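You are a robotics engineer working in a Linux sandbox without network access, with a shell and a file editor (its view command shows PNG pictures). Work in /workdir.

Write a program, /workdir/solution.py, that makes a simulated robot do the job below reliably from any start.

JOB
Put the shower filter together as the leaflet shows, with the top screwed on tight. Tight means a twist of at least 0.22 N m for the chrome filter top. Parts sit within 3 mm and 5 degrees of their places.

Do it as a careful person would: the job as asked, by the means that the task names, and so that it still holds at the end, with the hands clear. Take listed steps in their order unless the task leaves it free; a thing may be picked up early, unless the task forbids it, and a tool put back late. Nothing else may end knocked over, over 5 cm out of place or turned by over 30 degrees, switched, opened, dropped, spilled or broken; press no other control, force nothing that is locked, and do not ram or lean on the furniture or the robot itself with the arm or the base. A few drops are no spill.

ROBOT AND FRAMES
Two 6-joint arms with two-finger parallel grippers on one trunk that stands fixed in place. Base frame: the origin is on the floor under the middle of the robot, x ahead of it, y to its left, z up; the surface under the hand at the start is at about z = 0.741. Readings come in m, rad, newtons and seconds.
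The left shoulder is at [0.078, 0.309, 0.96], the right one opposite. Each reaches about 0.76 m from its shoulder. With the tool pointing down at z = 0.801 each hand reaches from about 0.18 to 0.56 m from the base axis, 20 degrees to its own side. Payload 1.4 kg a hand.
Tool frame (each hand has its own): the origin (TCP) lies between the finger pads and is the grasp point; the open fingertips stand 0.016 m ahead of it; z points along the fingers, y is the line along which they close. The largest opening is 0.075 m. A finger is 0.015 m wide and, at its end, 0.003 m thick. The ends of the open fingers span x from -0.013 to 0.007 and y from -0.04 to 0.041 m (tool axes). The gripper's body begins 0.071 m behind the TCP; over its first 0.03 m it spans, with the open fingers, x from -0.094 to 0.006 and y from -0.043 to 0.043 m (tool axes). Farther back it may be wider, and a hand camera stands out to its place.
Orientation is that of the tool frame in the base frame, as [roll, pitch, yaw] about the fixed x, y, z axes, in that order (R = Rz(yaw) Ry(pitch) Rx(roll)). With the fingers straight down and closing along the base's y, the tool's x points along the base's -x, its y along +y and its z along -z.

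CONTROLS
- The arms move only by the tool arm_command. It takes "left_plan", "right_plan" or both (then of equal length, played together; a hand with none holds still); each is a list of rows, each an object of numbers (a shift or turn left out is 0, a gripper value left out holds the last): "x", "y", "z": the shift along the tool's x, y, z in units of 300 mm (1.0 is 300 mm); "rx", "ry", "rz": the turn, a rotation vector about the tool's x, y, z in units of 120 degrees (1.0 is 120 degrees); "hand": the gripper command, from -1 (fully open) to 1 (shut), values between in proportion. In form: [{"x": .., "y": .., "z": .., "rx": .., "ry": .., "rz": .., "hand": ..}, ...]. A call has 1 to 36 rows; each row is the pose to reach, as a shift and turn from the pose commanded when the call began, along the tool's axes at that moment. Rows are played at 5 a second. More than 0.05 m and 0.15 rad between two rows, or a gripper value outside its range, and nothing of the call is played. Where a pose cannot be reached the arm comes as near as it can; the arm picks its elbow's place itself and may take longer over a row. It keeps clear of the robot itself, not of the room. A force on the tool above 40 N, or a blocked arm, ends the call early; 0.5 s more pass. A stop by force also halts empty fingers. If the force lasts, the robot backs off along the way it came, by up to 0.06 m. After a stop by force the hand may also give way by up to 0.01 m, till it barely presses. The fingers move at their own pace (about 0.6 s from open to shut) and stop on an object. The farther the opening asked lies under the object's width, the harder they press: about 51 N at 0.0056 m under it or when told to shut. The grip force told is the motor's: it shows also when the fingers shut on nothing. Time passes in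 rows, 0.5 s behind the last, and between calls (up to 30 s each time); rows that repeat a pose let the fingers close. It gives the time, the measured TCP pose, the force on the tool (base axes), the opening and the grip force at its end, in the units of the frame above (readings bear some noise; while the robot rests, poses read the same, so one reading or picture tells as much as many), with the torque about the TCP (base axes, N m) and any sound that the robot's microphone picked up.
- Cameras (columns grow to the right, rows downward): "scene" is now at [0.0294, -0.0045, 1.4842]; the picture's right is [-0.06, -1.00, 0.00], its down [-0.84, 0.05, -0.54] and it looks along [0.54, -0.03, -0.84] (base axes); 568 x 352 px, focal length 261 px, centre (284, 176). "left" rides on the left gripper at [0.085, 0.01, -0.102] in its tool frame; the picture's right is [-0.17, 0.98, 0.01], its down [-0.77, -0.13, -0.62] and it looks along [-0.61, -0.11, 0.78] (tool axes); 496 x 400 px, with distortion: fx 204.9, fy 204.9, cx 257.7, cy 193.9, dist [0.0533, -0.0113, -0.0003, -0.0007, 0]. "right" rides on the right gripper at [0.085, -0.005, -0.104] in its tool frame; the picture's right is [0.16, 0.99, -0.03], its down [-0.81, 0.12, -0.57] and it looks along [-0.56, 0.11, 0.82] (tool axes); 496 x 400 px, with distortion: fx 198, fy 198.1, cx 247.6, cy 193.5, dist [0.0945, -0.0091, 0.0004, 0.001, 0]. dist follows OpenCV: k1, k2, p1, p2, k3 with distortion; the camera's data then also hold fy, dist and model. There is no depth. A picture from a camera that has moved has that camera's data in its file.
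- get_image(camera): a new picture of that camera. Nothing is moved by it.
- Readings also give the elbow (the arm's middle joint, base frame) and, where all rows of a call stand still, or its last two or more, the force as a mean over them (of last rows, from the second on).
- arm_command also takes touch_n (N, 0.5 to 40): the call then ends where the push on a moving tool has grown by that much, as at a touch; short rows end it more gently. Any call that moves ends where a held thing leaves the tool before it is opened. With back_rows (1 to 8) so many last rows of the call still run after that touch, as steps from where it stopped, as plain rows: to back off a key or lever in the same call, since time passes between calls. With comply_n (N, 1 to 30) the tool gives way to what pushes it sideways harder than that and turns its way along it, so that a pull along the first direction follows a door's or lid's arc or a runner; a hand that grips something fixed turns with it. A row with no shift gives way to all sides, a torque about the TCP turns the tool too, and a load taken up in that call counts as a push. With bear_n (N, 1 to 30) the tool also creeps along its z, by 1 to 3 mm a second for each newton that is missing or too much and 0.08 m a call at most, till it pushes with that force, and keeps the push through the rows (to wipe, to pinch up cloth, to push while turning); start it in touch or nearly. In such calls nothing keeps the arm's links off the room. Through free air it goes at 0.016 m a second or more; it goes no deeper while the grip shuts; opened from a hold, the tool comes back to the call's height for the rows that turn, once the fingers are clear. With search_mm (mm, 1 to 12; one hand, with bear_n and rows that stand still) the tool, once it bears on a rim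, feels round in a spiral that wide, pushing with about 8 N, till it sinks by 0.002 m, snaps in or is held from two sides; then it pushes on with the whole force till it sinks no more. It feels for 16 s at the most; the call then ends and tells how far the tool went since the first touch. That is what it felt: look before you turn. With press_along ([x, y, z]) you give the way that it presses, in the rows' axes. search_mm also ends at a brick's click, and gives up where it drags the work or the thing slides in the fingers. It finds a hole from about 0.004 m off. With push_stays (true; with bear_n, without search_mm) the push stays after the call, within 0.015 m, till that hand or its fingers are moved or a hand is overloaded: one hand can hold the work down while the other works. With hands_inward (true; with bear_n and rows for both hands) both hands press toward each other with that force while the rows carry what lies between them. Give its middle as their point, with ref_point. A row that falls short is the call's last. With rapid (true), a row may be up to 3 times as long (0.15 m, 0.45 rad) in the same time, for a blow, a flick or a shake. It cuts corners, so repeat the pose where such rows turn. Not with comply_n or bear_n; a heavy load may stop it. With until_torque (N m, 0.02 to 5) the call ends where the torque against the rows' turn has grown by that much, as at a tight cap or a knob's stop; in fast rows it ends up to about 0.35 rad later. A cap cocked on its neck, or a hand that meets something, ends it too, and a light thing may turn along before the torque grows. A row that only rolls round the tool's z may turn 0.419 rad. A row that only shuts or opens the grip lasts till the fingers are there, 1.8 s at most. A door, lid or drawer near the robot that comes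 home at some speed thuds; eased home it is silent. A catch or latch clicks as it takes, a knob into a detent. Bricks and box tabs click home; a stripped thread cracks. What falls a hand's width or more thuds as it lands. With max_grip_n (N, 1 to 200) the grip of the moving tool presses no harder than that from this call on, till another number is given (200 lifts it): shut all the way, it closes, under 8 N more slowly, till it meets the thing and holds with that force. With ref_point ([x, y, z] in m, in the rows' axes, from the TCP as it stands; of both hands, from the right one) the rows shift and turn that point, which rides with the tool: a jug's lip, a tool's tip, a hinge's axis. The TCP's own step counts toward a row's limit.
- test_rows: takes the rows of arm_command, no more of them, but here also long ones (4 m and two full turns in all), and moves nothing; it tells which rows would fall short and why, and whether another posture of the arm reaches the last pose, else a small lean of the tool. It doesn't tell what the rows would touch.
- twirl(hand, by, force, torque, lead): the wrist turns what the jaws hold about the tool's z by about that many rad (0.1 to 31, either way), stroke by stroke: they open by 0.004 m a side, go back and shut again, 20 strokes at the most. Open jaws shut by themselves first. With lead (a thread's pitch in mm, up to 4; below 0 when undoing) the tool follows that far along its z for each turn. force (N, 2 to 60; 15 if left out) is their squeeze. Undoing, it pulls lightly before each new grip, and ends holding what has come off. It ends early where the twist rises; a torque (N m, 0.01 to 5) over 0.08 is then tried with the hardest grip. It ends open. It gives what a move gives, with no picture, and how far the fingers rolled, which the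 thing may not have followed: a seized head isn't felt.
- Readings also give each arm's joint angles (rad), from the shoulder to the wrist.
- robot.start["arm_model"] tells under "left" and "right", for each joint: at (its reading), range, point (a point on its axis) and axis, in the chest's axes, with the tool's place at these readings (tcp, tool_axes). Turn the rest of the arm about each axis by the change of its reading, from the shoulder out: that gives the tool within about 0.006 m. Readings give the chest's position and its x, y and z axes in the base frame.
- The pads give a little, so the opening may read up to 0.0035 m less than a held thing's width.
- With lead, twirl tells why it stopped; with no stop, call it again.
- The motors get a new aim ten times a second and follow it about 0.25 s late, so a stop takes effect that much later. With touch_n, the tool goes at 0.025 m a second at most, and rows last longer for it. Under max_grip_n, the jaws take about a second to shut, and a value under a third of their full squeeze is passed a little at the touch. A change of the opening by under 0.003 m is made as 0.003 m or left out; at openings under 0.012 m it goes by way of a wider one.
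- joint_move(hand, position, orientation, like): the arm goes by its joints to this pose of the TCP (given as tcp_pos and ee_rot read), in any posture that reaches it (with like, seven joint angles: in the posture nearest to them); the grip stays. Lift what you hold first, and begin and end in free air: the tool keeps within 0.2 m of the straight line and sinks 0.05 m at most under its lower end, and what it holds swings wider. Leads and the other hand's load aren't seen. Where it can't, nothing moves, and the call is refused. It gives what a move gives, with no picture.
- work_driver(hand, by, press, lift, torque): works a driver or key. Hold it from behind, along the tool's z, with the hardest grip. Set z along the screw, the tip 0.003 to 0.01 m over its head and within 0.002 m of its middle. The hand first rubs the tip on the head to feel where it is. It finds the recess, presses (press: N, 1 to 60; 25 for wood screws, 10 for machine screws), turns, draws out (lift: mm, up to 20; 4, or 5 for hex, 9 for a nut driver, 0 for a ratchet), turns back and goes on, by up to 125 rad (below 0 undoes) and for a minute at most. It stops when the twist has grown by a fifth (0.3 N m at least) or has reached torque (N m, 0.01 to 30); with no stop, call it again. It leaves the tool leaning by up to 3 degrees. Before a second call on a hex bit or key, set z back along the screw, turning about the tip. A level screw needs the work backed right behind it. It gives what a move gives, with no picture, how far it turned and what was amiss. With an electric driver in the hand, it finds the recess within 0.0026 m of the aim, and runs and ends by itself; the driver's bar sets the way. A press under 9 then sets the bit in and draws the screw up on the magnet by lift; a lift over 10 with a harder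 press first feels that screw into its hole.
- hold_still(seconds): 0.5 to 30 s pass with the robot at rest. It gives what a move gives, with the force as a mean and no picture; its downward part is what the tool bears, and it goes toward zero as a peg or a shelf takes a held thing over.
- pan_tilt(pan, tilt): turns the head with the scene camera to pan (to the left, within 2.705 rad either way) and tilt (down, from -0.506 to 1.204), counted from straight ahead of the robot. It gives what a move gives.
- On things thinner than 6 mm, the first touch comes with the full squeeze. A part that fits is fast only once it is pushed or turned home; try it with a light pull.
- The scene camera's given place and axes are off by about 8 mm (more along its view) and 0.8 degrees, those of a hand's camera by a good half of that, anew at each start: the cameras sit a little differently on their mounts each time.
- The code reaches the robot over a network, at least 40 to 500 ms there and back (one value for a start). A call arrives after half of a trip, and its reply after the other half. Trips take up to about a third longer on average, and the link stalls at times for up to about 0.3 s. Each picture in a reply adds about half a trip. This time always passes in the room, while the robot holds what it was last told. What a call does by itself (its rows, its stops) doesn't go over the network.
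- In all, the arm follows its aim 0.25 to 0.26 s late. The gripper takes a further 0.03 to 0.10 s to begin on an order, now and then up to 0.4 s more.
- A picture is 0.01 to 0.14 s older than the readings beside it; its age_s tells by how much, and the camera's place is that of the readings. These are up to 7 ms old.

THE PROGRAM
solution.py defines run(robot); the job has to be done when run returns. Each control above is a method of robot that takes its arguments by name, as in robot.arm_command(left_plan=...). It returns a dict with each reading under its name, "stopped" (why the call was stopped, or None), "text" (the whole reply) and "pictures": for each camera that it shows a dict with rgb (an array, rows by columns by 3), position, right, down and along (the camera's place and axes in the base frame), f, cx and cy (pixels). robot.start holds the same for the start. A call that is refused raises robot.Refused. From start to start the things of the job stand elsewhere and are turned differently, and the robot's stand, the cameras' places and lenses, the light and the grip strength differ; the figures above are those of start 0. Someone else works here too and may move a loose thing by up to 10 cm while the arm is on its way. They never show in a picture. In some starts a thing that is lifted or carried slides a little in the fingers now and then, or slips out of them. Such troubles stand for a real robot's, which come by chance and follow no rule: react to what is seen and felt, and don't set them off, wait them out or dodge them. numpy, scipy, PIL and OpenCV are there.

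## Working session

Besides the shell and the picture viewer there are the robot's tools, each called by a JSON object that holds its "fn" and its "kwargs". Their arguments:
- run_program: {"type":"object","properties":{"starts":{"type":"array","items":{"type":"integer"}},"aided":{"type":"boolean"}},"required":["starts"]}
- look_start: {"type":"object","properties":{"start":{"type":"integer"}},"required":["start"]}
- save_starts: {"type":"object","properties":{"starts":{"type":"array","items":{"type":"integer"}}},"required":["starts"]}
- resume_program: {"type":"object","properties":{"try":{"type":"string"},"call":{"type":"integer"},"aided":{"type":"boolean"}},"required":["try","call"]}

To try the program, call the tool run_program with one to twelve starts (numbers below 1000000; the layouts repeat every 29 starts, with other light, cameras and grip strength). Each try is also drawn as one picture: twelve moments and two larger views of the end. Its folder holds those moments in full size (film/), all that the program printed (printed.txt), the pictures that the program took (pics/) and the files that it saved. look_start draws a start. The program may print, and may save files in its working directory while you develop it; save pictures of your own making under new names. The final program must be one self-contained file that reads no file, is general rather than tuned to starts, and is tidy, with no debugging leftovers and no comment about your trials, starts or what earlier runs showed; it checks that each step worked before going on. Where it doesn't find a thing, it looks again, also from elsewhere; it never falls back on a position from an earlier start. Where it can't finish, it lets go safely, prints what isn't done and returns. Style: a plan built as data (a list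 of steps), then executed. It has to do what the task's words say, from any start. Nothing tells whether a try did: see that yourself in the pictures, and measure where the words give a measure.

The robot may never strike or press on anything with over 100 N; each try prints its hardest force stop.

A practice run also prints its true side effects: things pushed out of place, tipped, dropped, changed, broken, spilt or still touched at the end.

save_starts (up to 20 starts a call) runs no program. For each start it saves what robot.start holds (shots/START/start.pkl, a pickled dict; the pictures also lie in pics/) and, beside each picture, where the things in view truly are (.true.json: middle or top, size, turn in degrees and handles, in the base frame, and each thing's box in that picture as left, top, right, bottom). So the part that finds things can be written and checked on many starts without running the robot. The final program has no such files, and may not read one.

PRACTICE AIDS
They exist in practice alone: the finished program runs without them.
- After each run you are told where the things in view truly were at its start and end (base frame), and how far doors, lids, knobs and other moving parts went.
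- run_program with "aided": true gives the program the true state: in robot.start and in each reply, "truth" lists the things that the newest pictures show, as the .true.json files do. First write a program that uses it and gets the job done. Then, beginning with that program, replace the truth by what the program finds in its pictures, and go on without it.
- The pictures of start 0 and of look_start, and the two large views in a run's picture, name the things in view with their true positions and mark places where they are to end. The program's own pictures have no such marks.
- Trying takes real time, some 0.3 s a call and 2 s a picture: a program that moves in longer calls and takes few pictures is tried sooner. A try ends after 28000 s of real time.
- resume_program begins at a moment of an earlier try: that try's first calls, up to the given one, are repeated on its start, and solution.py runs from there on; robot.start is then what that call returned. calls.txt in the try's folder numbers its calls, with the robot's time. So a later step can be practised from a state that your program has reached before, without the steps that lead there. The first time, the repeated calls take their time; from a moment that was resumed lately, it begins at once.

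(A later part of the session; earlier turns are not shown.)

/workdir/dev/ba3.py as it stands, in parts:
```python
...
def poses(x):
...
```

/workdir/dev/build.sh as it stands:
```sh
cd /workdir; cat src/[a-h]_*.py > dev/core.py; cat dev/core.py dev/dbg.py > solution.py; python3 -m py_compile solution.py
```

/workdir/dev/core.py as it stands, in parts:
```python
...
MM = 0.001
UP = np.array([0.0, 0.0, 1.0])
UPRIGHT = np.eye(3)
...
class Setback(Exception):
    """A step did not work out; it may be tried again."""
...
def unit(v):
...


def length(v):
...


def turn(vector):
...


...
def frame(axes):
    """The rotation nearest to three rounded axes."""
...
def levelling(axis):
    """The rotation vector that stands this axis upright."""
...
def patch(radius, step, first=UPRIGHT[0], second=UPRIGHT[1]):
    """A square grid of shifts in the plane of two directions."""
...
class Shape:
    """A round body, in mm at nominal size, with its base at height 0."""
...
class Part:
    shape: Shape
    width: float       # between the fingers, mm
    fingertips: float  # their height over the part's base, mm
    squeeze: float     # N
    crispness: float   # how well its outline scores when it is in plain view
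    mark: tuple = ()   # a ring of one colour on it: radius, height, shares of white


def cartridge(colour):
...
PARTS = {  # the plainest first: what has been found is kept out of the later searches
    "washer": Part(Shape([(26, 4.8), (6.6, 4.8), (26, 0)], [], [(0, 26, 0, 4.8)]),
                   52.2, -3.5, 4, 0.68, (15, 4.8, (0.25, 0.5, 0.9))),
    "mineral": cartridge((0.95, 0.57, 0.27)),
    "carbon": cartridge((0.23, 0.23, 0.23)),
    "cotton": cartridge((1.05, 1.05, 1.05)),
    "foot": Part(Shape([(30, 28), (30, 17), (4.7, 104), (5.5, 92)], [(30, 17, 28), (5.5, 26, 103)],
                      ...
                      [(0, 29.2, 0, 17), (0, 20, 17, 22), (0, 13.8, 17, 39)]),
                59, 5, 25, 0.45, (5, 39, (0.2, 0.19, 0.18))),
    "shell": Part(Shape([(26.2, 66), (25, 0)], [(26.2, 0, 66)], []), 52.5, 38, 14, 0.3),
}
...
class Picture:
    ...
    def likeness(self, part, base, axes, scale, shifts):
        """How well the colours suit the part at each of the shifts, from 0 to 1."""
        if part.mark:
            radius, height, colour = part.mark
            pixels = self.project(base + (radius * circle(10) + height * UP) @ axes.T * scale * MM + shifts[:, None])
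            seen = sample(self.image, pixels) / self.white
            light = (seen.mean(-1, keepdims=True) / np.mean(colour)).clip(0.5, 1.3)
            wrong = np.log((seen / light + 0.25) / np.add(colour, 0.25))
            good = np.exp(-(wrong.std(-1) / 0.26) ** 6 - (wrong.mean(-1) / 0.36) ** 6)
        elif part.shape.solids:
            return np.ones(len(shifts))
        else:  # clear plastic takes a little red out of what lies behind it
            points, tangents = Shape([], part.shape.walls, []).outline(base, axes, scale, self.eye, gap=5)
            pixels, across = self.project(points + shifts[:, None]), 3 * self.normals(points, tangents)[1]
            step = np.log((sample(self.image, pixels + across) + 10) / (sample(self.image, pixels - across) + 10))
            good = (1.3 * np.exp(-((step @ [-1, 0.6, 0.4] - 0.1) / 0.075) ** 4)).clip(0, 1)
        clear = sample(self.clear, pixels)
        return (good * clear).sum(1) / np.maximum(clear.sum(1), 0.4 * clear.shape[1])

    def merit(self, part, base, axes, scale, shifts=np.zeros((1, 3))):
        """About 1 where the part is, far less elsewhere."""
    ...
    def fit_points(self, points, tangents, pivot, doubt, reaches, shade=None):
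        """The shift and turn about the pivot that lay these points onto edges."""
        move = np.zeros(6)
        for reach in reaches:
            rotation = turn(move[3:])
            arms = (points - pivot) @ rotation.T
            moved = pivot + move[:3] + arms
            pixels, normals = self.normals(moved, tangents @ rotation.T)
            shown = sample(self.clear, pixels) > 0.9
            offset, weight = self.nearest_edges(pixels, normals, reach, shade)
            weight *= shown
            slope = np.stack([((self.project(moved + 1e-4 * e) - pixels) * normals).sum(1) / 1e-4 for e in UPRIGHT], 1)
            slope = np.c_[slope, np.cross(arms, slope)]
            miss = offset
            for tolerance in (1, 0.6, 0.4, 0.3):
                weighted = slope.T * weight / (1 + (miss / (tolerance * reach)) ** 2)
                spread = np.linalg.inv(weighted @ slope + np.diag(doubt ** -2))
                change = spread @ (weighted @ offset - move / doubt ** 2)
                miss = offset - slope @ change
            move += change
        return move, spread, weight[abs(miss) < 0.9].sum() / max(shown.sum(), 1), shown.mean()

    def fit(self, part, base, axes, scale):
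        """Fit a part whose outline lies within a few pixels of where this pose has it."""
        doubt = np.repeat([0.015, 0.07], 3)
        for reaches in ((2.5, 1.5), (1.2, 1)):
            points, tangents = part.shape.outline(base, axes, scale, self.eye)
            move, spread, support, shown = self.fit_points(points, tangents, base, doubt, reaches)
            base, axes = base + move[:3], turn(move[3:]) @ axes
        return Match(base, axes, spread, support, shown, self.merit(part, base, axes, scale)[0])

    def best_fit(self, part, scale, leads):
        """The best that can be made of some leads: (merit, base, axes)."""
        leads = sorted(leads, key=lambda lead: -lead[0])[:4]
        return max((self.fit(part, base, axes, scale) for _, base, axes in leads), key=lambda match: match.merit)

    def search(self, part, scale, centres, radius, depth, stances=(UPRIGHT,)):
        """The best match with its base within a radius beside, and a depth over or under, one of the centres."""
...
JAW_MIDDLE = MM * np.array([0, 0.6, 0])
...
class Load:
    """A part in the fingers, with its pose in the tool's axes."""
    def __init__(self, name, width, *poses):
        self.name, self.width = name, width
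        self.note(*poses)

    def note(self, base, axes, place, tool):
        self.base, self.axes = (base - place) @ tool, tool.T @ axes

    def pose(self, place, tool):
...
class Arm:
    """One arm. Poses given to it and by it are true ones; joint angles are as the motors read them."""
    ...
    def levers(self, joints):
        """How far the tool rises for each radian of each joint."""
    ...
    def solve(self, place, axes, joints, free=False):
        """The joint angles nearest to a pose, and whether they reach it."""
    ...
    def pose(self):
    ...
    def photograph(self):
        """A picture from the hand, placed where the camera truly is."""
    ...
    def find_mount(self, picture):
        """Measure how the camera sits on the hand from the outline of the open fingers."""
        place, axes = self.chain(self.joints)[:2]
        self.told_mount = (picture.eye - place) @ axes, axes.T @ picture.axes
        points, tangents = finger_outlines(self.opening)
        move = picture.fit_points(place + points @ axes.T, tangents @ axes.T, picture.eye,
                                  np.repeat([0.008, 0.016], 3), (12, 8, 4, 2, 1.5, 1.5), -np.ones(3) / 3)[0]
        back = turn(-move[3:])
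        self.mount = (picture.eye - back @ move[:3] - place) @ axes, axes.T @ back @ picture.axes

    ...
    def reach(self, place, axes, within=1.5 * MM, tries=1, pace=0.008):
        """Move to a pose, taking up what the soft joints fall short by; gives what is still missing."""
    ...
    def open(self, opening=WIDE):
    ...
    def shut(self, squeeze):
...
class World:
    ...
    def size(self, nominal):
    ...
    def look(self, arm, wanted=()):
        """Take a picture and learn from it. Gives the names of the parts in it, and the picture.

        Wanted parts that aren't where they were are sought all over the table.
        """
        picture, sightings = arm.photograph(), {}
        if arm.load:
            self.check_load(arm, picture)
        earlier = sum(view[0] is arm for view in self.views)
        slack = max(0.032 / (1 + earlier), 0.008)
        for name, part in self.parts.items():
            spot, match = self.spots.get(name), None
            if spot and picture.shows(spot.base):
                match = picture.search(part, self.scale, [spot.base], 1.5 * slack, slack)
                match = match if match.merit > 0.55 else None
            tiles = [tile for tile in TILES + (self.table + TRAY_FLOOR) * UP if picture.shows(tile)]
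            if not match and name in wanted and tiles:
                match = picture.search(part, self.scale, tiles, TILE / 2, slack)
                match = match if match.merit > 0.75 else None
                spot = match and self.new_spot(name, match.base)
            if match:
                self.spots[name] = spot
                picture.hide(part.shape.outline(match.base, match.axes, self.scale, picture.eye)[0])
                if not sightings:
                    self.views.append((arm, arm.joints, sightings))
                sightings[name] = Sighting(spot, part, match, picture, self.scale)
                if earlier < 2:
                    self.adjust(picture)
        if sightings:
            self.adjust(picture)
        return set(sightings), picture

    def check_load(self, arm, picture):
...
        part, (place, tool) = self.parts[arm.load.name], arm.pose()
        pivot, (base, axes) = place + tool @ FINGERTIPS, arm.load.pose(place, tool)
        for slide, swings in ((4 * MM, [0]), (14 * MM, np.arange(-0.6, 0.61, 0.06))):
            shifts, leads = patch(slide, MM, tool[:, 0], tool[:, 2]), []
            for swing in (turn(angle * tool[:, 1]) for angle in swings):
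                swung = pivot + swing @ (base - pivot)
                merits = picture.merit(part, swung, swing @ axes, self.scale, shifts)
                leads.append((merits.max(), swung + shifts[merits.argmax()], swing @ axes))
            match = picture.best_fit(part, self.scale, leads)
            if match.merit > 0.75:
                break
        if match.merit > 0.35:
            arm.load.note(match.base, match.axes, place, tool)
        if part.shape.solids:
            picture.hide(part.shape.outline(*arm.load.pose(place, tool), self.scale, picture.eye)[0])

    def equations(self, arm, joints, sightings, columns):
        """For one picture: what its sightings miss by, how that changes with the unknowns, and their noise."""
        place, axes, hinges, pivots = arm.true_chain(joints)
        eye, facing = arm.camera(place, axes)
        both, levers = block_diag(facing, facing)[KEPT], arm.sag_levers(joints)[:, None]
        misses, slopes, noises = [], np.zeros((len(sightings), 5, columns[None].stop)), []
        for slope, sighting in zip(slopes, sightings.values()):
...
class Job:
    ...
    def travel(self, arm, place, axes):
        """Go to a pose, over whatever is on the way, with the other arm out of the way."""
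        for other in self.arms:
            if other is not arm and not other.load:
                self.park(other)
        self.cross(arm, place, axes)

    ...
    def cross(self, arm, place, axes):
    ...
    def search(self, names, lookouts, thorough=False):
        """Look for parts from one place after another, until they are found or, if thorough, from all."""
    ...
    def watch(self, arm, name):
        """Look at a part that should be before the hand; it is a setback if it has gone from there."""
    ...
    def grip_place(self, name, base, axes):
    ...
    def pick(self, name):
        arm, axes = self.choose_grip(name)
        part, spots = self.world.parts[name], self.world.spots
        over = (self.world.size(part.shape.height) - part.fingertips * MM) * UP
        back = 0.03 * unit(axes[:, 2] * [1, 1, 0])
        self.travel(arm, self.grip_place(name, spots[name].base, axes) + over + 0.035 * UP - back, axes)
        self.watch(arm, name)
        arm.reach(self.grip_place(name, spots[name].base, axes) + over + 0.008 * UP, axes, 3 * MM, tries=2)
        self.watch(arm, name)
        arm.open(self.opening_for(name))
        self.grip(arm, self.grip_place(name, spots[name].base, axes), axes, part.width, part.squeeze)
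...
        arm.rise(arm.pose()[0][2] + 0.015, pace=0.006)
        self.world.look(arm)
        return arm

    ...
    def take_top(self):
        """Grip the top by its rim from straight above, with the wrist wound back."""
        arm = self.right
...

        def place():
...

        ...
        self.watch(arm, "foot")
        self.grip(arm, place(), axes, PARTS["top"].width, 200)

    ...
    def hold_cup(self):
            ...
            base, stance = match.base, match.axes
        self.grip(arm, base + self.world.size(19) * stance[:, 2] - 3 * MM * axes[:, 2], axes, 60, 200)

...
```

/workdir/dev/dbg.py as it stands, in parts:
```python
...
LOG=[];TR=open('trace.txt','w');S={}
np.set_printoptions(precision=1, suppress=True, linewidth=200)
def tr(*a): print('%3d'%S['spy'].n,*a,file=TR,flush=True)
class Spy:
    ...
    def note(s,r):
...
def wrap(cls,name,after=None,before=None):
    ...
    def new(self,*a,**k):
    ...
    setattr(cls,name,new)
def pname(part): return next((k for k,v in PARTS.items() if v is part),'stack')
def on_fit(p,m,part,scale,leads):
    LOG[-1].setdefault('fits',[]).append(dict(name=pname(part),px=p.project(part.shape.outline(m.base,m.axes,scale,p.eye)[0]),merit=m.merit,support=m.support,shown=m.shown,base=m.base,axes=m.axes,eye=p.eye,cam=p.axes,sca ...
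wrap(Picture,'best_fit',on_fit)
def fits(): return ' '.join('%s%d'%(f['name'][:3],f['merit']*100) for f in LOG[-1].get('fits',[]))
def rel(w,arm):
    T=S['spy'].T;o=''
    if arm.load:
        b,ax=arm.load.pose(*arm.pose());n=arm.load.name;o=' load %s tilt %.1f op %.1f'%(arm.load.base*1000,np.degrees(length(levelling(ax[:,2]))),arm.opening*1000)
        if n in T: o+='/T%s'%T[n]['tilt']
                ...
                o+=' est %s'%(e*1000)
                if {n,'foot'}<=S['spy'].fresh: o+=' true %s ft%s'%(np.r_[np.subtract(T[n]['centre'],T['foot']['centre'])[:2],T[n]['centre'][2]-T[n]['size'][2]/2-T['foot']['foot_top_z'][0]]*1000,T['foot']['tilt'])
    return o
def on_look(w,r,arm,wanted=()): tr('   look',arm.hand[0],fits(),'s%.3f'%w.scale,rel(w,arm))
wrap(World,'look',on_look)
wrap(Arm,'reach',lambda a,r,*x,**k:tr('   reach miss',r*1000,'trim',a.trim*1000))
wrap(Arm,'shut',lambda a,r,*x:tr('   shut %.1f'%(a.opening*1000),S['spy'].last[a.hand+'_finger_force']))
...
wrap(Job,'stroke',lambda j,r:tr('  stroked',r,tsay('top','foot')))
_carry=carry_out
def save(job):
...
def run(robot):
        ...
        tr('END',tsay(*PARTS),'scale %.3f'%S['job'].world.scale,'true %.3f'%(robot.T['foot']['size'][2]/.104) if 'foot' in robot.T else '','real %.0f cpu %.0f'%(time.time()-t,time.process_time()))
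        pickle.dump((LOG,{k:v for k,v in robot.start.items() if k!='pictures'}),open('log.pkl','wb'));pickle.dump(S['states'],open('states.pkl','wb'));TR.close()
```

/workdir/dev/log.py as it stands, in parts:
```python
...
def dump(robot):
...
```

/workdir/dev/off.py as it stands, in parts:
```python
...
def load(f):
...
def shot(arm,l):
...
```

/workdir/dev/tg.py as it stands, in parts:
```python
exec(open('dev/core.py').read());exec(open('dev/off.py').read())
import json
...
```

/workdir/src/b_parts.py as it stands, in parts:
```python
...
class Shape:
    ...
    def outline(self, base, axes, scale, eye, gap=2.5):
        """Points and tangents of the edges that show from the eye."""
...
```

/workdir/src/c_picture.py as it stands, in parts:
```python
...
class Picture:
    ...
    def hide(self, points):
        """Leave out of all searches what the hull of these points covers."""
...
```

View /workdir/view/a.png

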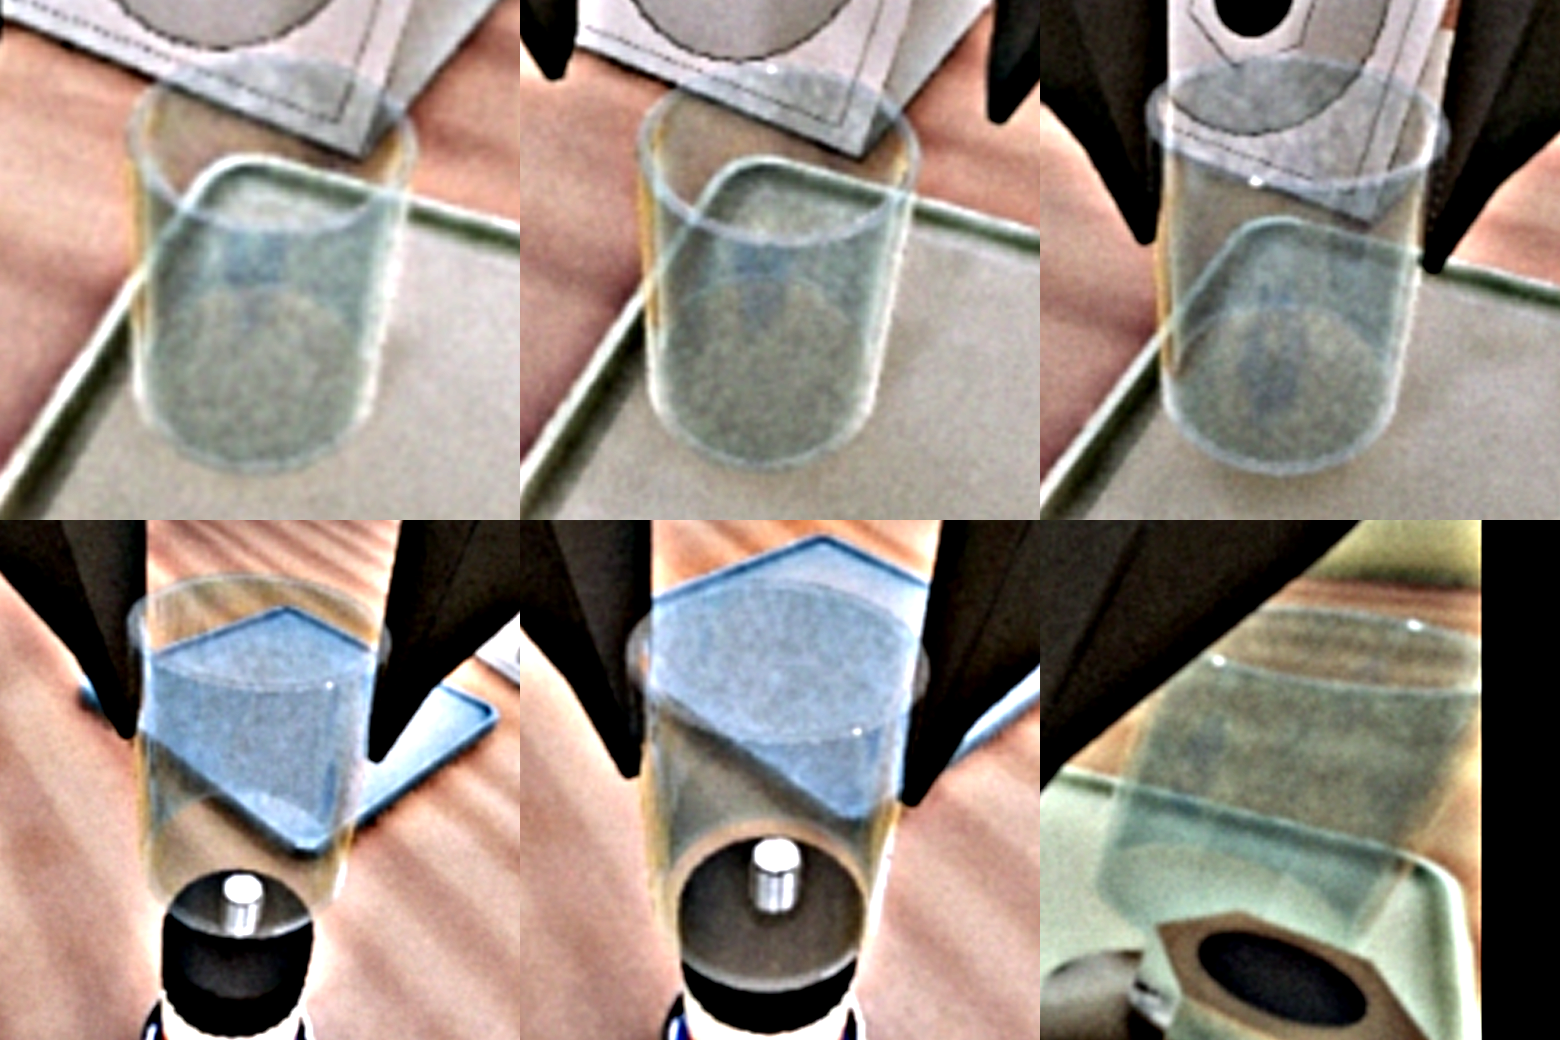

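```bash
cd /workdir; export OMP_NUM_THREADS=1 OPENBLAS_NUM_THREADS=1; python3 - <<'E'
def sub(f,*pairs):
    s=open(f).read()
    for a,b in zip(pairs[::2],pairs[1::2]):
        assert a in s,a
        s=s.replace(a,b)
    open(f,'w').write(s)
import inspect
open('dev/sub.py','w').write('''def sub(f,*pairs):
    import glob
    f=glob.glob(f'/workdir/src/{f}_*.py')[0] if len(f)==1 else f
    s=open(f).read()
    for a,b in zip(pairs[::2],pairs[1::2]):
        assert s.count(a)>=1,a
        s=s.replace(a,b)
    open(f,'w').write(s)
def setdef(f,name,new):
    import glob,re
    f=glob.glob(f'/workdir/src/{f}_*.py')[0];s=open(f).read()
    m=re.search(r'^    def '+name+r'\\(.*?(?=^    def |^    # |^\\S|\\Z)',s,re.S|re.M);old=m.group(0)
    tail=old[len(old.rstrip('\\n')):]
    open(f,'w').write(s[:m.start()]+(new.strip('\\n')+tail if new else '')+s[m.end():])
''')
exec(open('dev/sub.py').read())
sub('b','(0.25, 0.5, 0.9)','(0.16, 0.35, 0.68)','(0.95, 0.57, 0.27)','(0.8, 0.45, 0.2)','(0.23, 0.23, 0.23)','(0.16, 0.16, 0.16)','(1.05, 1.05, 1.05)','(1, 1, 0.98)','(0.2, 0.19, 0.18)','(0.11, 0.11, 0.11)',
"    mark: tuple = ()   # a ring of one colour on it: radius, height, shares of white\n","    mark: tuple = ()   # a ring of one colour on it: radius, height, shares of white\n    tint: float = 0    # of clear plastic: the share of red that it takes out of what lies behind it\n",
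"52.5, 38, 14, 0.3)","52.5, 18, 25, 0.3, tint=0.1)")
sub('c',"elif part.shape.solids:\n            return np.ones(len(shifts))\n        else:  # clear plastic takes a little red out of what lies behind it\n","elif part.tint:\n",
"- 0.1) / 0.075) ** 4)).clip(0, 1)\n","- part.tint) / 0.075) ** 4)).clip(0, 1)\n        else:\n            return np.ones(len(shifts))\n",
'''onto edges."""
        move = np.zeros(6)''','''onto edges; the rows of doubt are likely ones."""
        move, firmness = np.zeros(6), np.linalg.inv(doubt.T @ doubt)''',
"np.diag(doubt ** -2)","firmness","move / doubt ** 2","firmness @ move",
"def fit(self, part, base, axes, scale):","def fit(self, part, base, axes, scale, doubt):","        doubt = np.repeat([0.015, 0.07], 3)\n","",
"def best_fit(self, part, scale, leads):","def best_fit(self, part, scale, leads, doubt=np.diag(np.repeat([0.015, 0.07], 3))):",
"        return max((self.fit(part, base, axes, scale) for _, base, axes in leads), key=lambda match: match.merit)","        return max((self.fit(part, base, axes, scale, doubt) for _, base, axes in leads), key=lambda m: m.merit)")
sub('e',"np.repeat([0.008, 0.016], 3)","np.diag(np.repeat([0.008, 0.016], 3))")
E
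sh dev/build.sh
cat > dev/tsh.py <<'E'
exec(open('dev/core.py').read());exec(open('dev/off.py').read())
L,rb=load('runs/023_start6/log.pkl');A=Arm(rb,'right');shot(A,[l for l in L if l['cam']=='right'][0])
D=[]
for l in L:
    if 196<=l['n']<=274 and any(f['name']=='stack' for f in l['fits']) and l['T']['shell']['tilt']<10:
        f=[f for f in l['fits'] if f['name']=='stack'][0];p=shot(A,l);pl,tool=A.pose();Rr=f['cam']@p.axes.T;pl=f['eye']+Rr@(pl-p.eye);tool=Rr@tool;p.eye,p.axes=f['eye'],f['cam']
        T=l['T'];c=f['base']+np.r_[np.subtract(T['shell']['centre'],T['foot']['centre'])[:2]+0.5*MM,T['shell']['centre'][2]-T['foot']['foot_top_z'][0]]
        D.append((l['n'],p,pl,tool,c,T['shell']['tilt']))
rng=np.random.default_rng(0);s=0.975
for nm,sh in dict(old=PARTS['shell'].shape,mid=Shape([(25.2,66.7),(25.2,-0.8)],[(25,0,66)],[]),dbl=Shape([(26.2,66),(24.2,66),(26.2,0),(24.2,0)],[(26.2,0,66),(24.2,0,66)],[]),
   dt=Shape([(26.2,66),(24.2,66),(25.2,-0.8)],[(24.2,0,66)],[]),nw=Shape([(26.2,66),(24.2,66),(25.2,-0.8)],[],[]),o2=Shape([(26.2,66),(25.2,-0.8)],[],[]),o3=Shape([(26.2,66),(26.2,0)],[],[])).items():
  for k in (1,1.02):
    part=replace(PARTS['shell'],shape=sh,tint=0);E=[]
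    for n,p,pl,tool,c,tilt in D:
        side=tool[:,1];ahead=unit(np.cross(side,UP));c=c-side*((c-pl)@side-0.6*MM);leads=[];sh_=patch(4*MM,0.5*MM,ahead,UP)
        for a in np.arange(-0.2,0.21,0.02):
            ax=turn(a*side)@frame([ahead,side,np.cross(ahead,side)]);b=c-ax[:,2]*33*MM*s*k;m=p.merit(part,b,ax,s*k,sh_);leads.append((m.max(),sh_[m.argmax()],a))
        m,d,a=max(leads,key=lambda x:x[0]);E.append((m,d@ahead*1000,d[2]*1000,d@np.cross(unit(c-p.eye),side)*1000,abs(np.degrees(a))-tilt))
    print(nm,k,len(E),np.median(E,0).round(2),np.std(E,0).round(2))
E
python3 dev/tsh.py
```

```text
old 1 31 [ 1.26 -2.5  -0.5  -1.58 -0.71] [0.1  2.28 1.68 0.84 1.03]
old 1.02 31 [ 1.24 -0.5  -2.   -1.81 -0.71] [0.11 1.49 0.99 0.62 1.21]
mid 1 31 [ 1.32  0.5  -2.5  -1.13  0.44] [0.11 1.09 0.92 0.89 1.89]
mid 1.02 31 [ 1.3   2.5  -4.   -1.19  1.17] [0.11 1.   0.47 0.68 1.9 ]
dbl 1 31 [ 1.13 -1.5  -0.5  -1.12 -0.56] [0.08 1.41 1.45 0.57 1.12]
dbl 1.02 31 [ 1.15  0.5  -2.5  -1.18 -0.71] [0.09 1.14 1.13 0.57 1.  ]
dt 1 31 [ 1.17 -1.5  -0.5  -1.2  -0.71] [0.07 2.26 1.74 0.78 1.3 ]
dt 1.02 31 [ 1.18  0.5  -3.   -1.11 -0.56] [0.08 1.66 1.32 0.71 1.25]
nw 1 31 [ 1.08  0.   -2.   -0.99 -0.56] [0.06 2.42 1.74 0.69 1.12]
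nw 1.02 31 [ 1.08  0.5  -3.   -1.11 -0.56] [0.07 1.89 1.49 0.75 1.16]
o2 1 31 [ 1.27  1.   -2.   -1.01 -0.27] [0.09 1.94 1.14 0.81 1.04]
o2 1.02 31 [ 1.26  2.   -3.5  -1.32 -0.27] [0.1  1.51 0.83 0.69 1.02]
o3 1 31 [ 1.15 -1.   -1.   -1.49 -0.71] [0.09 1.66 1.48 0.69 0.81]
o3 1.02 31 [ 1.14  1.   -2.5  -1.49 -0.56] [0.1  1.42 1.2  0.47 0.98]
```

```bash
cd /workdir; python3 - <<'E'
exec(open('dev/sub.py').read())
sub('b',"Shape([(26.2, 66), (25, 0)], [(26.2, 0, 66)], []), 52.5, 18, 25, 0.3","Shape([(25.4, 66.6), (25.2, -0.6)], [(25.2, 0, 66)], []), 52.5, 18, 25, 0.32")
setdef('f','check_load','''
    def check_load(self, arm, picture):
        """Measure how the load sits in the fingers: it can slide along the pads and swing between them."""
        load, (place, tool) = arm.load, arm.pose()
        part, scale = replace(self.parts[load.name], mark=(), tint=0), self.scale * load.squash
        pivot, (base, axes) = place - 5 * MM * tool[:, 0], load.pose(place, tool)
        doubt = block_diag(0.15 * MM * tool.T, tool.T * [[0.002], [0.01], [0.002]])
        doubt[4, :3] = np.cross(doubt[4, 3:], base - pivot)
        match = picture.best_fit(part, scale, [(1, base, axes)], doubt)
        if match.merit < 0.88 * load.merit:
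            shifts, leads = patch(14 * MM, MM, tool[:, 0], tool[:, 2]), []
            for angle in np.arange(-0.9, 0.91, 0.05):
                swing = turn(angle * tool[:, 1])
                swung = pivot + swing @ (base - pivot)
                merits = picture.merit(part, swung, swing @ axes, scale, shifts) - 10 * length(shifts) - 0.2 * abs(angle)
                leads.append((merits.max(), swung + shifts[merits.argmax()], swing @ axes))
            moved = picture.best_fit(part, scale, leads, doubt)
            match = moved if moved.merit > 1.15 * match.merit else match
        load.merit = max(match.merit, 0.95 * load.merit)
        if match.merit > 0.45:
            load.note(match.base, match.axes, place, tool)
        if part.shape.solids:
            picture.hide(part.shape.outline(*load.pose(place, tool), scale, picture.eye)[0])
''')
sub('f',"                picture.hide(part.shape.outline(match.base","                if name != \"foot\" or \"foot\" not in wanted:\n                    picture.hide(part.shape.outline(match.base")
sub('f',"                if name != \"foot\" or \"foot\" not in wanted:\n                    picture.hide(part.shape.outline(match.base","                picture.hide(part.shape.outline(match.base")
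sub('f',"""        earlier = sum(""","""        clear = picture.clear.copy()
        earlier = sum(""","""        return set(sightings), picture""","""        picture.clear = clear
        return set(sightings), picture""")
sub('e',"""        self.name, self.width = name, width
""","""        self.name, self.width = name, width
        self.squash = 1.0  # its size in the grip, as a share of its own
        self.merit = 1.0   # how well it has lately matched its pictures
""","""        self.base, self.axes = (base - place) @ tool, tool.T @ axes
""","""        self.base, self.axes = (base - place) @ tool, tool.T @ axes
""")
sub('g',"if other is not arm and not other.load:","if other is not arm:")
setdef('g','grip','''
    def close_in(self, arm, place, axes):
        """Bring the open fingers around something, the last of the way in a step of its own."""
        arm.reach(place + 6 * MM * unit(arm.pose()[0] - place), axes)
        if length(arm.reach(place, axes, within=1.2 * MM, tries=3)) > 5 * MM:
            raise Setback(f"something is in the way of the {arm.hand} fingers")

    def grip(self, arm, width, squeeze):
        """Shut the fingers on something of this nominal width."""
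        arm.shut(squeeze)
        if not -6 * MM < arm.opening - self.world.size(width) < 3 * MM:
            raise Setback(f"the {arm.hand} fingers didn't get the hold they should")
''')
sub('g',"""        self.grip(arm, self.grip_place(name, spots[name].base, axes), axes, part.width, part.squeeze)
        arm.load = Load(name, arm.opening, spots.pop(name).base, UPRIGHT, *arm.pose())
""","""        self.close_in(arm, self.grip_place(name, spots[name].base, axes), axes)
        self.watch(arm, name)
        self.grip(arm, part.width, part.squeeze)
        load = arm.load = Load(name, arm.opening, spots.pop(name).base, UPRIGHT, *arm.pose())
        load.base[1] = JAW_MIDDLE[1]
        if name == "washer":  # the rubber gives, which would make it seem farther off than it is
            picture, base = arm.photograph(), load.pose(*arm.pose())[0]
            match = picture.search(part, self.world.scale, [base], 3 * MM, 4 * MM)
            load.squash = np.clip(length(base - picture.eye) / length(match.base - picture.eye), 0.95, 1)
""",'self.grip(arm, place(), axes, PARTS["top"].width, 200)','self.close_in(arm, place(), axes)\n        self.grip(arm, PARTS["top"].width, 200)',
"self.grip(arm, base + self.world.size(19) * stance[:, 2] - 3 * MM * axes[:, 2], axes, 60, 200)","self.close_in(arm, base + self.world.size(19) * stance[:, 2] - 3 * MM * axes[:, 2], axes)\n        self.grip(arm, 60, 200)")
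sub('dev/dbg.py',"o=' load %s tilt %.1f op %.1f'%(arm.load.base*1000,np.degrees(length(levelling(ax[:,2]))),arm.opening*1000)","o=' L%s op%.1f'%(arm.load.base*1000,arm.opening*1000)+(' q%.3f'%arm.load.squash if n=='washer' else '')+' t%.1f'%np.degrees(length(levelling(ax[:,2])))",
"def fits(): return ' '.join('%s%d'%(f['name'][:3],f['merit']*100) for f in LOG[-1].get('fits',[]))","def fits(only=None): return ' '.join('%s%d'%(f['name'][:3],f['merit']*100) for f in LOG[-1].get('fits',[]) if not only or f['name'] in only)",
"arm.hand[0],fits(),","arm.hand[0],fits(list(wanted)+['stack']*('foot' in wanted)+([arm.load.name,'stack'] if arm.load else [])),",
"tr('   reach miss',r*1000,'trim',a.trim*1000)","tr('   reach',r*1000,a.trim*1000)",
"def tr(*a): print('%3d'%S['spy'].n,*a,file=TR,flush=True)","def tr(*a): print(' '.join(' '.join(map(str,(S['spy'].n,)+a)).replace('[ ','[').split()).replace('[ ','[').replace(' ]',']'),file=TR,flush=True)")
E
sh dev/build.sh
```

```text
(no output)
```

{"fn": "run_program", "kwargs": {"starts": [6,7], "aided": true}}

```text
start 6: the program crashed; ended at 69 s after 38 calls; force stops 0; side effects: filter foot is still touched; picture: runs/024_start6/film.png
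truly, at the start (base frame, m): chrome filter foot middle [0.43, -0.014, 0.786], turned -143.0 degrees; blue sealing washer middle [0.453, -0.177, 0.751], turned -64.0 degrees; mineral cartridge middle [0.459, 0.173, 0.751], turned -120.0 degrees; cotton cartridge middle [0.544, 0.156, 0.751], turned -134.0 degrees; carbon cartridge middle [0.452, 0.103, 0.751], turned 24.0 degrees; clear filter shell middle [0.539, -0.159, 0.773], turned -168.0 degrees; chrome filter top middle [0.466, -0.271, 0.759], turned 52.0 degrees; green filter tray middle [0.5, -0.229, 0.741], turned -89.0 degrees; blue cartridge tray middle [0.493, 0.171, 0.741], turned -82.0 degrees
truly, at the end (base frame, m): chrome filter foot middle [0.419, -0.023, 0.792], turned -143.0 degrees; blue sealing washer middle [0.453, -0.177, 0.751], turned -64.0 degrees; mineral cartridge middle [0.459, 0.173, 0.751], turned -120.0 degrees; cotton cartridge middle [0.544, 0.156, 0.751], turned -134.0 degrees; carbon cartridge middle [0.452, 0.103, 0.751], turned 24.0 degrees; clear filter shell middle [0.539, -0.159, 0.773], turned -168.0 degrees; chrome filter top middle [0.466, -0.271, 0.759], turned 52.0 degrees; blue cartridge tray middle [0.493, 0.171, 0.741], turned -82.0 degrees; green filter tray middle [0.5, -0.229, 0.741], turned -89.0 degrees; filter leaflet middle [0.742, 0.024, 0.86], turned -99.0 degrees
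Traceback (most recent call last):
  File "solution.py", line 1288, in run
    try: _run(robot)
         ~~~~^^^^^^^
  File "solution.py", line 1201, in run
    if not carry_out(job, *step):
           ~~~~~~~~~^^^^^^^^^^^^
  File "solution.py", line 1281, in carry_out
    tr('STEP',what,'clock %.0f'%S['spy'].last['clock']);S['job']=job;save(job);return _carry(job,what,*a)
                                                                                      ~~~~~~^^^^^^^^^^^^^
  File "solution.py", line 1191, in carry_out
    action(job, *details)
    ~~~~~~^^^^^^^^^^^^^^^
  File "solution.py", line 1111, in place_foot
    self.stand(self.holder("foot") or self.pick("foot"))
                                      ~~~~~~~~~^^^^^^^^
  File "solution.py", line 1236, in new
    r=old(self,*a,**k)
  File "solution.py", line 925, in pick
    self.world.look(arm)
    ~~~~~~~~~~~~~~~^^^^^
  File "solution.py", line 1236, in new
    r=old(self,*a,**k)
  File "solution.py", line 685, in look
    self.check_load(arm, picture)
    ~~~~~~~~~~~~~~~^^^^^^^^^^^^^^
  File "solution.py", line 719, in check_load
    match = picture.best_fit(part, scale, [(1, base, axes)], doubt)
  File "solution.py", line 1237, in new
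    if after: after(self,r,*a,**k)
              ~~~~~^^^^^^^^^^^^^^^
TypeError: on_fit() takes 5 positional arguments but 6 were given

start 7: the program crashed; ended at 77 s after 39 calls; force stops 0; side effects: filter foot is still touched; picture: runs/024_start7/film.png
truly, at the start (base frame, m): chrome filter foot middle [0.466, 0.031, 0.799], turned 20.0 degrees; blue sealing washer middle [0.524, -0.093, 0.758], turned 81.0 degrees; carbon cartridge middle [0.554, 0.265, 0.76], turned -65.0 degrees; mineral cartridge middle [0.571, 0.207, 0.76], turned 34.0 degrees; cotton cartridge middle [0.503, 0.203, 0.76], turned -79.0 degrees; clear filter shell middle [0.598, -0.195, 0.784], turned -164.0 degrees; chrome filter top middle [0.519, -0.193, 0.769], turned 45.0 degrees; blue cartridge tray middle [0.559, 0.247, 0.749], turned -91.0 degrees
truly, at the end (base frame, m): chrome filter foot middle [0.453, 0.038, 0.804], turned 20.0 degrees; blue sealing washer middle [0.524, -0.093, 0.758], turned 81.0 degrees; carbon cartridge middle [0.554, 0.265, 0.76], turned -65.0 degrees; mineral cartridge middle [0.571, 0.207, 0.76], turned 34.0 degrees; cotton cartridge middle [0.503, 0.203, 0.76], turned -79.0 degrees; clear filter shell middle [0.598, -0.195, 0.784], turned -164.0 degrees; chrome filter top middle [0.519, -0.193, 0.769], turned 45.0 degrees; green filter tray middle [0.558, -0.145, 0.749], turned -96.0 degrees; blue cartridge tray middle [0.559, 0.247, 0.749], turned -91.0 degrees; filter leaflet middle [0.814, 0.066, 0.872], turned -86.0 degrees
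Traceback (most recent call last):
  File "solution.py", line 1288, in run
    try: _run(robot)
         ~~~~^^^^^^^
  File "solution.py", line 1201, in run
    if not carry_out(job, *step):
           ~~~~~~~~~^^^^^^^^^^^^
  File "solution.py", line 1281, in carry_out
    tr('STEP',what,'clock %.0f'%S['spy'].last['clock']);S['job']=job;save(job);return _carry(job,what,*a)
                                                                                      ~~~~~~^^^^^^^^^^^^^
  File "solution.py", line 1191, in carry_out
    action(job, *details)
    ~~~~~~^^^^^^^^^^^^^^^
  File "solution.py", line 1111, in place_foot
    self.stand(self.holder("foot") or self.pick("foot"))
                                      ~~~~~~~~~^^^^^^^^
  File "solution.py", line 1236, in new
    r=old(self,*a,**k)
  File "solution.py", line 925, in pick
    self.world.look(arm)
    ~~~~~~~~~~~~~~~^^^^^
  File "solution.py", line 1236, in new
    r=old(self,*a,**k)
  File "solution.py", line 685, in look
    self.check_load(arm, picture)
    ~~~~~~~~~~~~~~~^^^^^^^^^^^^^^
  File "solution.py", line 719, in check_load
    match = picture.best_fit(part, scale, [(1, base, axes)], doubt)
  File "solution.py", line 1237, in new
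    if after: after(self,r,*a,**k)
              ~~~~~^^^^^^^^^^^^^^^
TypeError: on_fit() takes 5 positional arguments but 6 were given
```

```bash
cd /workdir; python3 - <<'E'
exec(open('dev/sub.py').read())
sub('dev/dbg.py',"def on_fit(p,m,part,scale,leads):","def on_fit(p,m,part,scale,leads,*a):",
"def pname(part): return next((k for k,v in PARTS.items() if v is part),'stack')",
"""def pname(part):
    c=[k for k,v in PARTS.items() if v.shape is part.shape]
    return c[0] if c else 'stack'""",
"_carry=carry_out","""LAGS=[]
def on_send(a,r,poses,*x,**k):
    q=a.joints;Q=[]
    for p in poses[::-1]: q=a.solve(*p,q,free=True)[0];Q.append(q)
    LAGS.append((S['spy'].n,a.hand,np.array(Q[::-1]),a.joints,a.levers(a.joints),a.load and a.load.name))
wrap(Arm,'send',on_send)
_carry=carry_out""","TR.close()","pickle.dump(LAGS,open('lags.pkl','wb'));TR.close()")
E
sh dev/build.sh
```

```text
(no output)
```

{"fn": "run_program", "kwargs": {"starts": [6,7], "aided": true}}

```text
start 6: the program ran to its end; ended at 745 s after 549 calls; force stops 0; side effects: none; picture: runs/025_start6/film.png
truly, at the start (base frame, m): chrome filter foot middle [0.43, -0.014, 0.786], turned -143.0 degrees; blue sealing washer middle [0.453, -0.177, 0.751], turned -64.0 degrees; mineral cartridge middle [0.459, 0.173, 0.751], turned -120.0 degrees; cotton cartridge middle [0.544, 0.156, 0.751], turned -134.0 degrees; carbon cartridge middle [0.452, 0.103, 0.751], turned 24.0 degrees; clear filter shell middle [0.539, -0.159, 0.773], turned -168.0 degrees; chrome filter top middle [0.466, -0.271, 0.759], turned 52.0 degrees; green filter tray middle [0.5, -0.229, 0.741], turned -89.0 degrees; blue cartridge tray middle [0.493, 0.171, 0.741], turned -82.0 degrees
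truly, at the end (base frame, m): chrome filter foot middle [0.315, -0.006, 0.786], turned -109.0 degrees; mineral cartridge middle [0.316, -0.006, 0.769], turned -129.0 degrees; cotton cartridge middle [0.315, -0.006, 0.79], turned -150.0 degrees; carbon cartridge middle [0.315, -0.006, 0.811], turned 11.0 degrees; clear filter shell middle [0.316, -0.005, 0.791], turned -115.0 degrees; chrome filter top middle [0.315, -0.006, 0.837], turned -18.0 degrees; green filter tray middle [0.5, -0.229, 0.741], turned -89.0 degrees; blue cartridge tray middle [0.493, 0.171, 0.741], turned -82.0 degrees
level washer 20.0 20.0
level mineral 24.8 24.8
level cotton 46.6 46.1
level carbon 67.4 67.4
level shell 25.3 24.8
level top 91.5 92.0
level 91.0
The filter is together and its top is tight.

start 7: the program ran to its end; ended at 759 s after 522 calls; force stops 0; side effects: none; picture: runs/025_start7/film.png
truly, at the start (base frame, m): chrome filter foot middle [0.466, 0.031, 0.799], turned 20.0 degrees; blue sealing washer middle [0.524, -0.093, 0.758], turned 81.0 degrees; carbon cartridge middle [0.554, 0.265, 0.76], turned -65.0 degrees; mineral cartridge middle [0.571, 0.207, 0.76], turned 34.0 degrees; cotton cartridge middle [0.503, 0.203, 0.76], turned -79.0 degrees; clear filter shell middle [0.598, -0.195, 0.784], turned -164.0 degrees; chrome filter top middle [0.519, -0.193, 0.769], turned 45.0 degrees; blue cartridge tray middle [0.559, 0.247, 0.749], turned -91.0 degrees
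truly, at the end (base frame, m): chrome filter foot middle [0.331, -0.004, 0.799], turned -145.0 degrees; carbon cartridge middle [0.331, -0.003, 0.78], turned 135.0 degrees; mineral cartridge middle [0.332, -0.004, 0.803], turned -167.0 degrees; cotton cartridge middle [0.331, -0.004, 0.827], turned 86.0 degrees; clear filter shell middle [0.332, -0.004, 0.804], turned 83.0 degrees; chrome filter top middle [0.331, -0.004, 0.855], turned -51.0 degrees; blue cartridge tray middle [0.559, 0.247, 0.749], turned -91.0 degrees
level washer 20.0 20.0
level carbon 24.8 24.8
level mineral 46.1 46.1
level cotton 67.9 67.4
put on the shell: the shell is no longer where it was
level shell 24.3 24.8
level top None 92.0
level 89.5
The filter is together and its top is tight.
```

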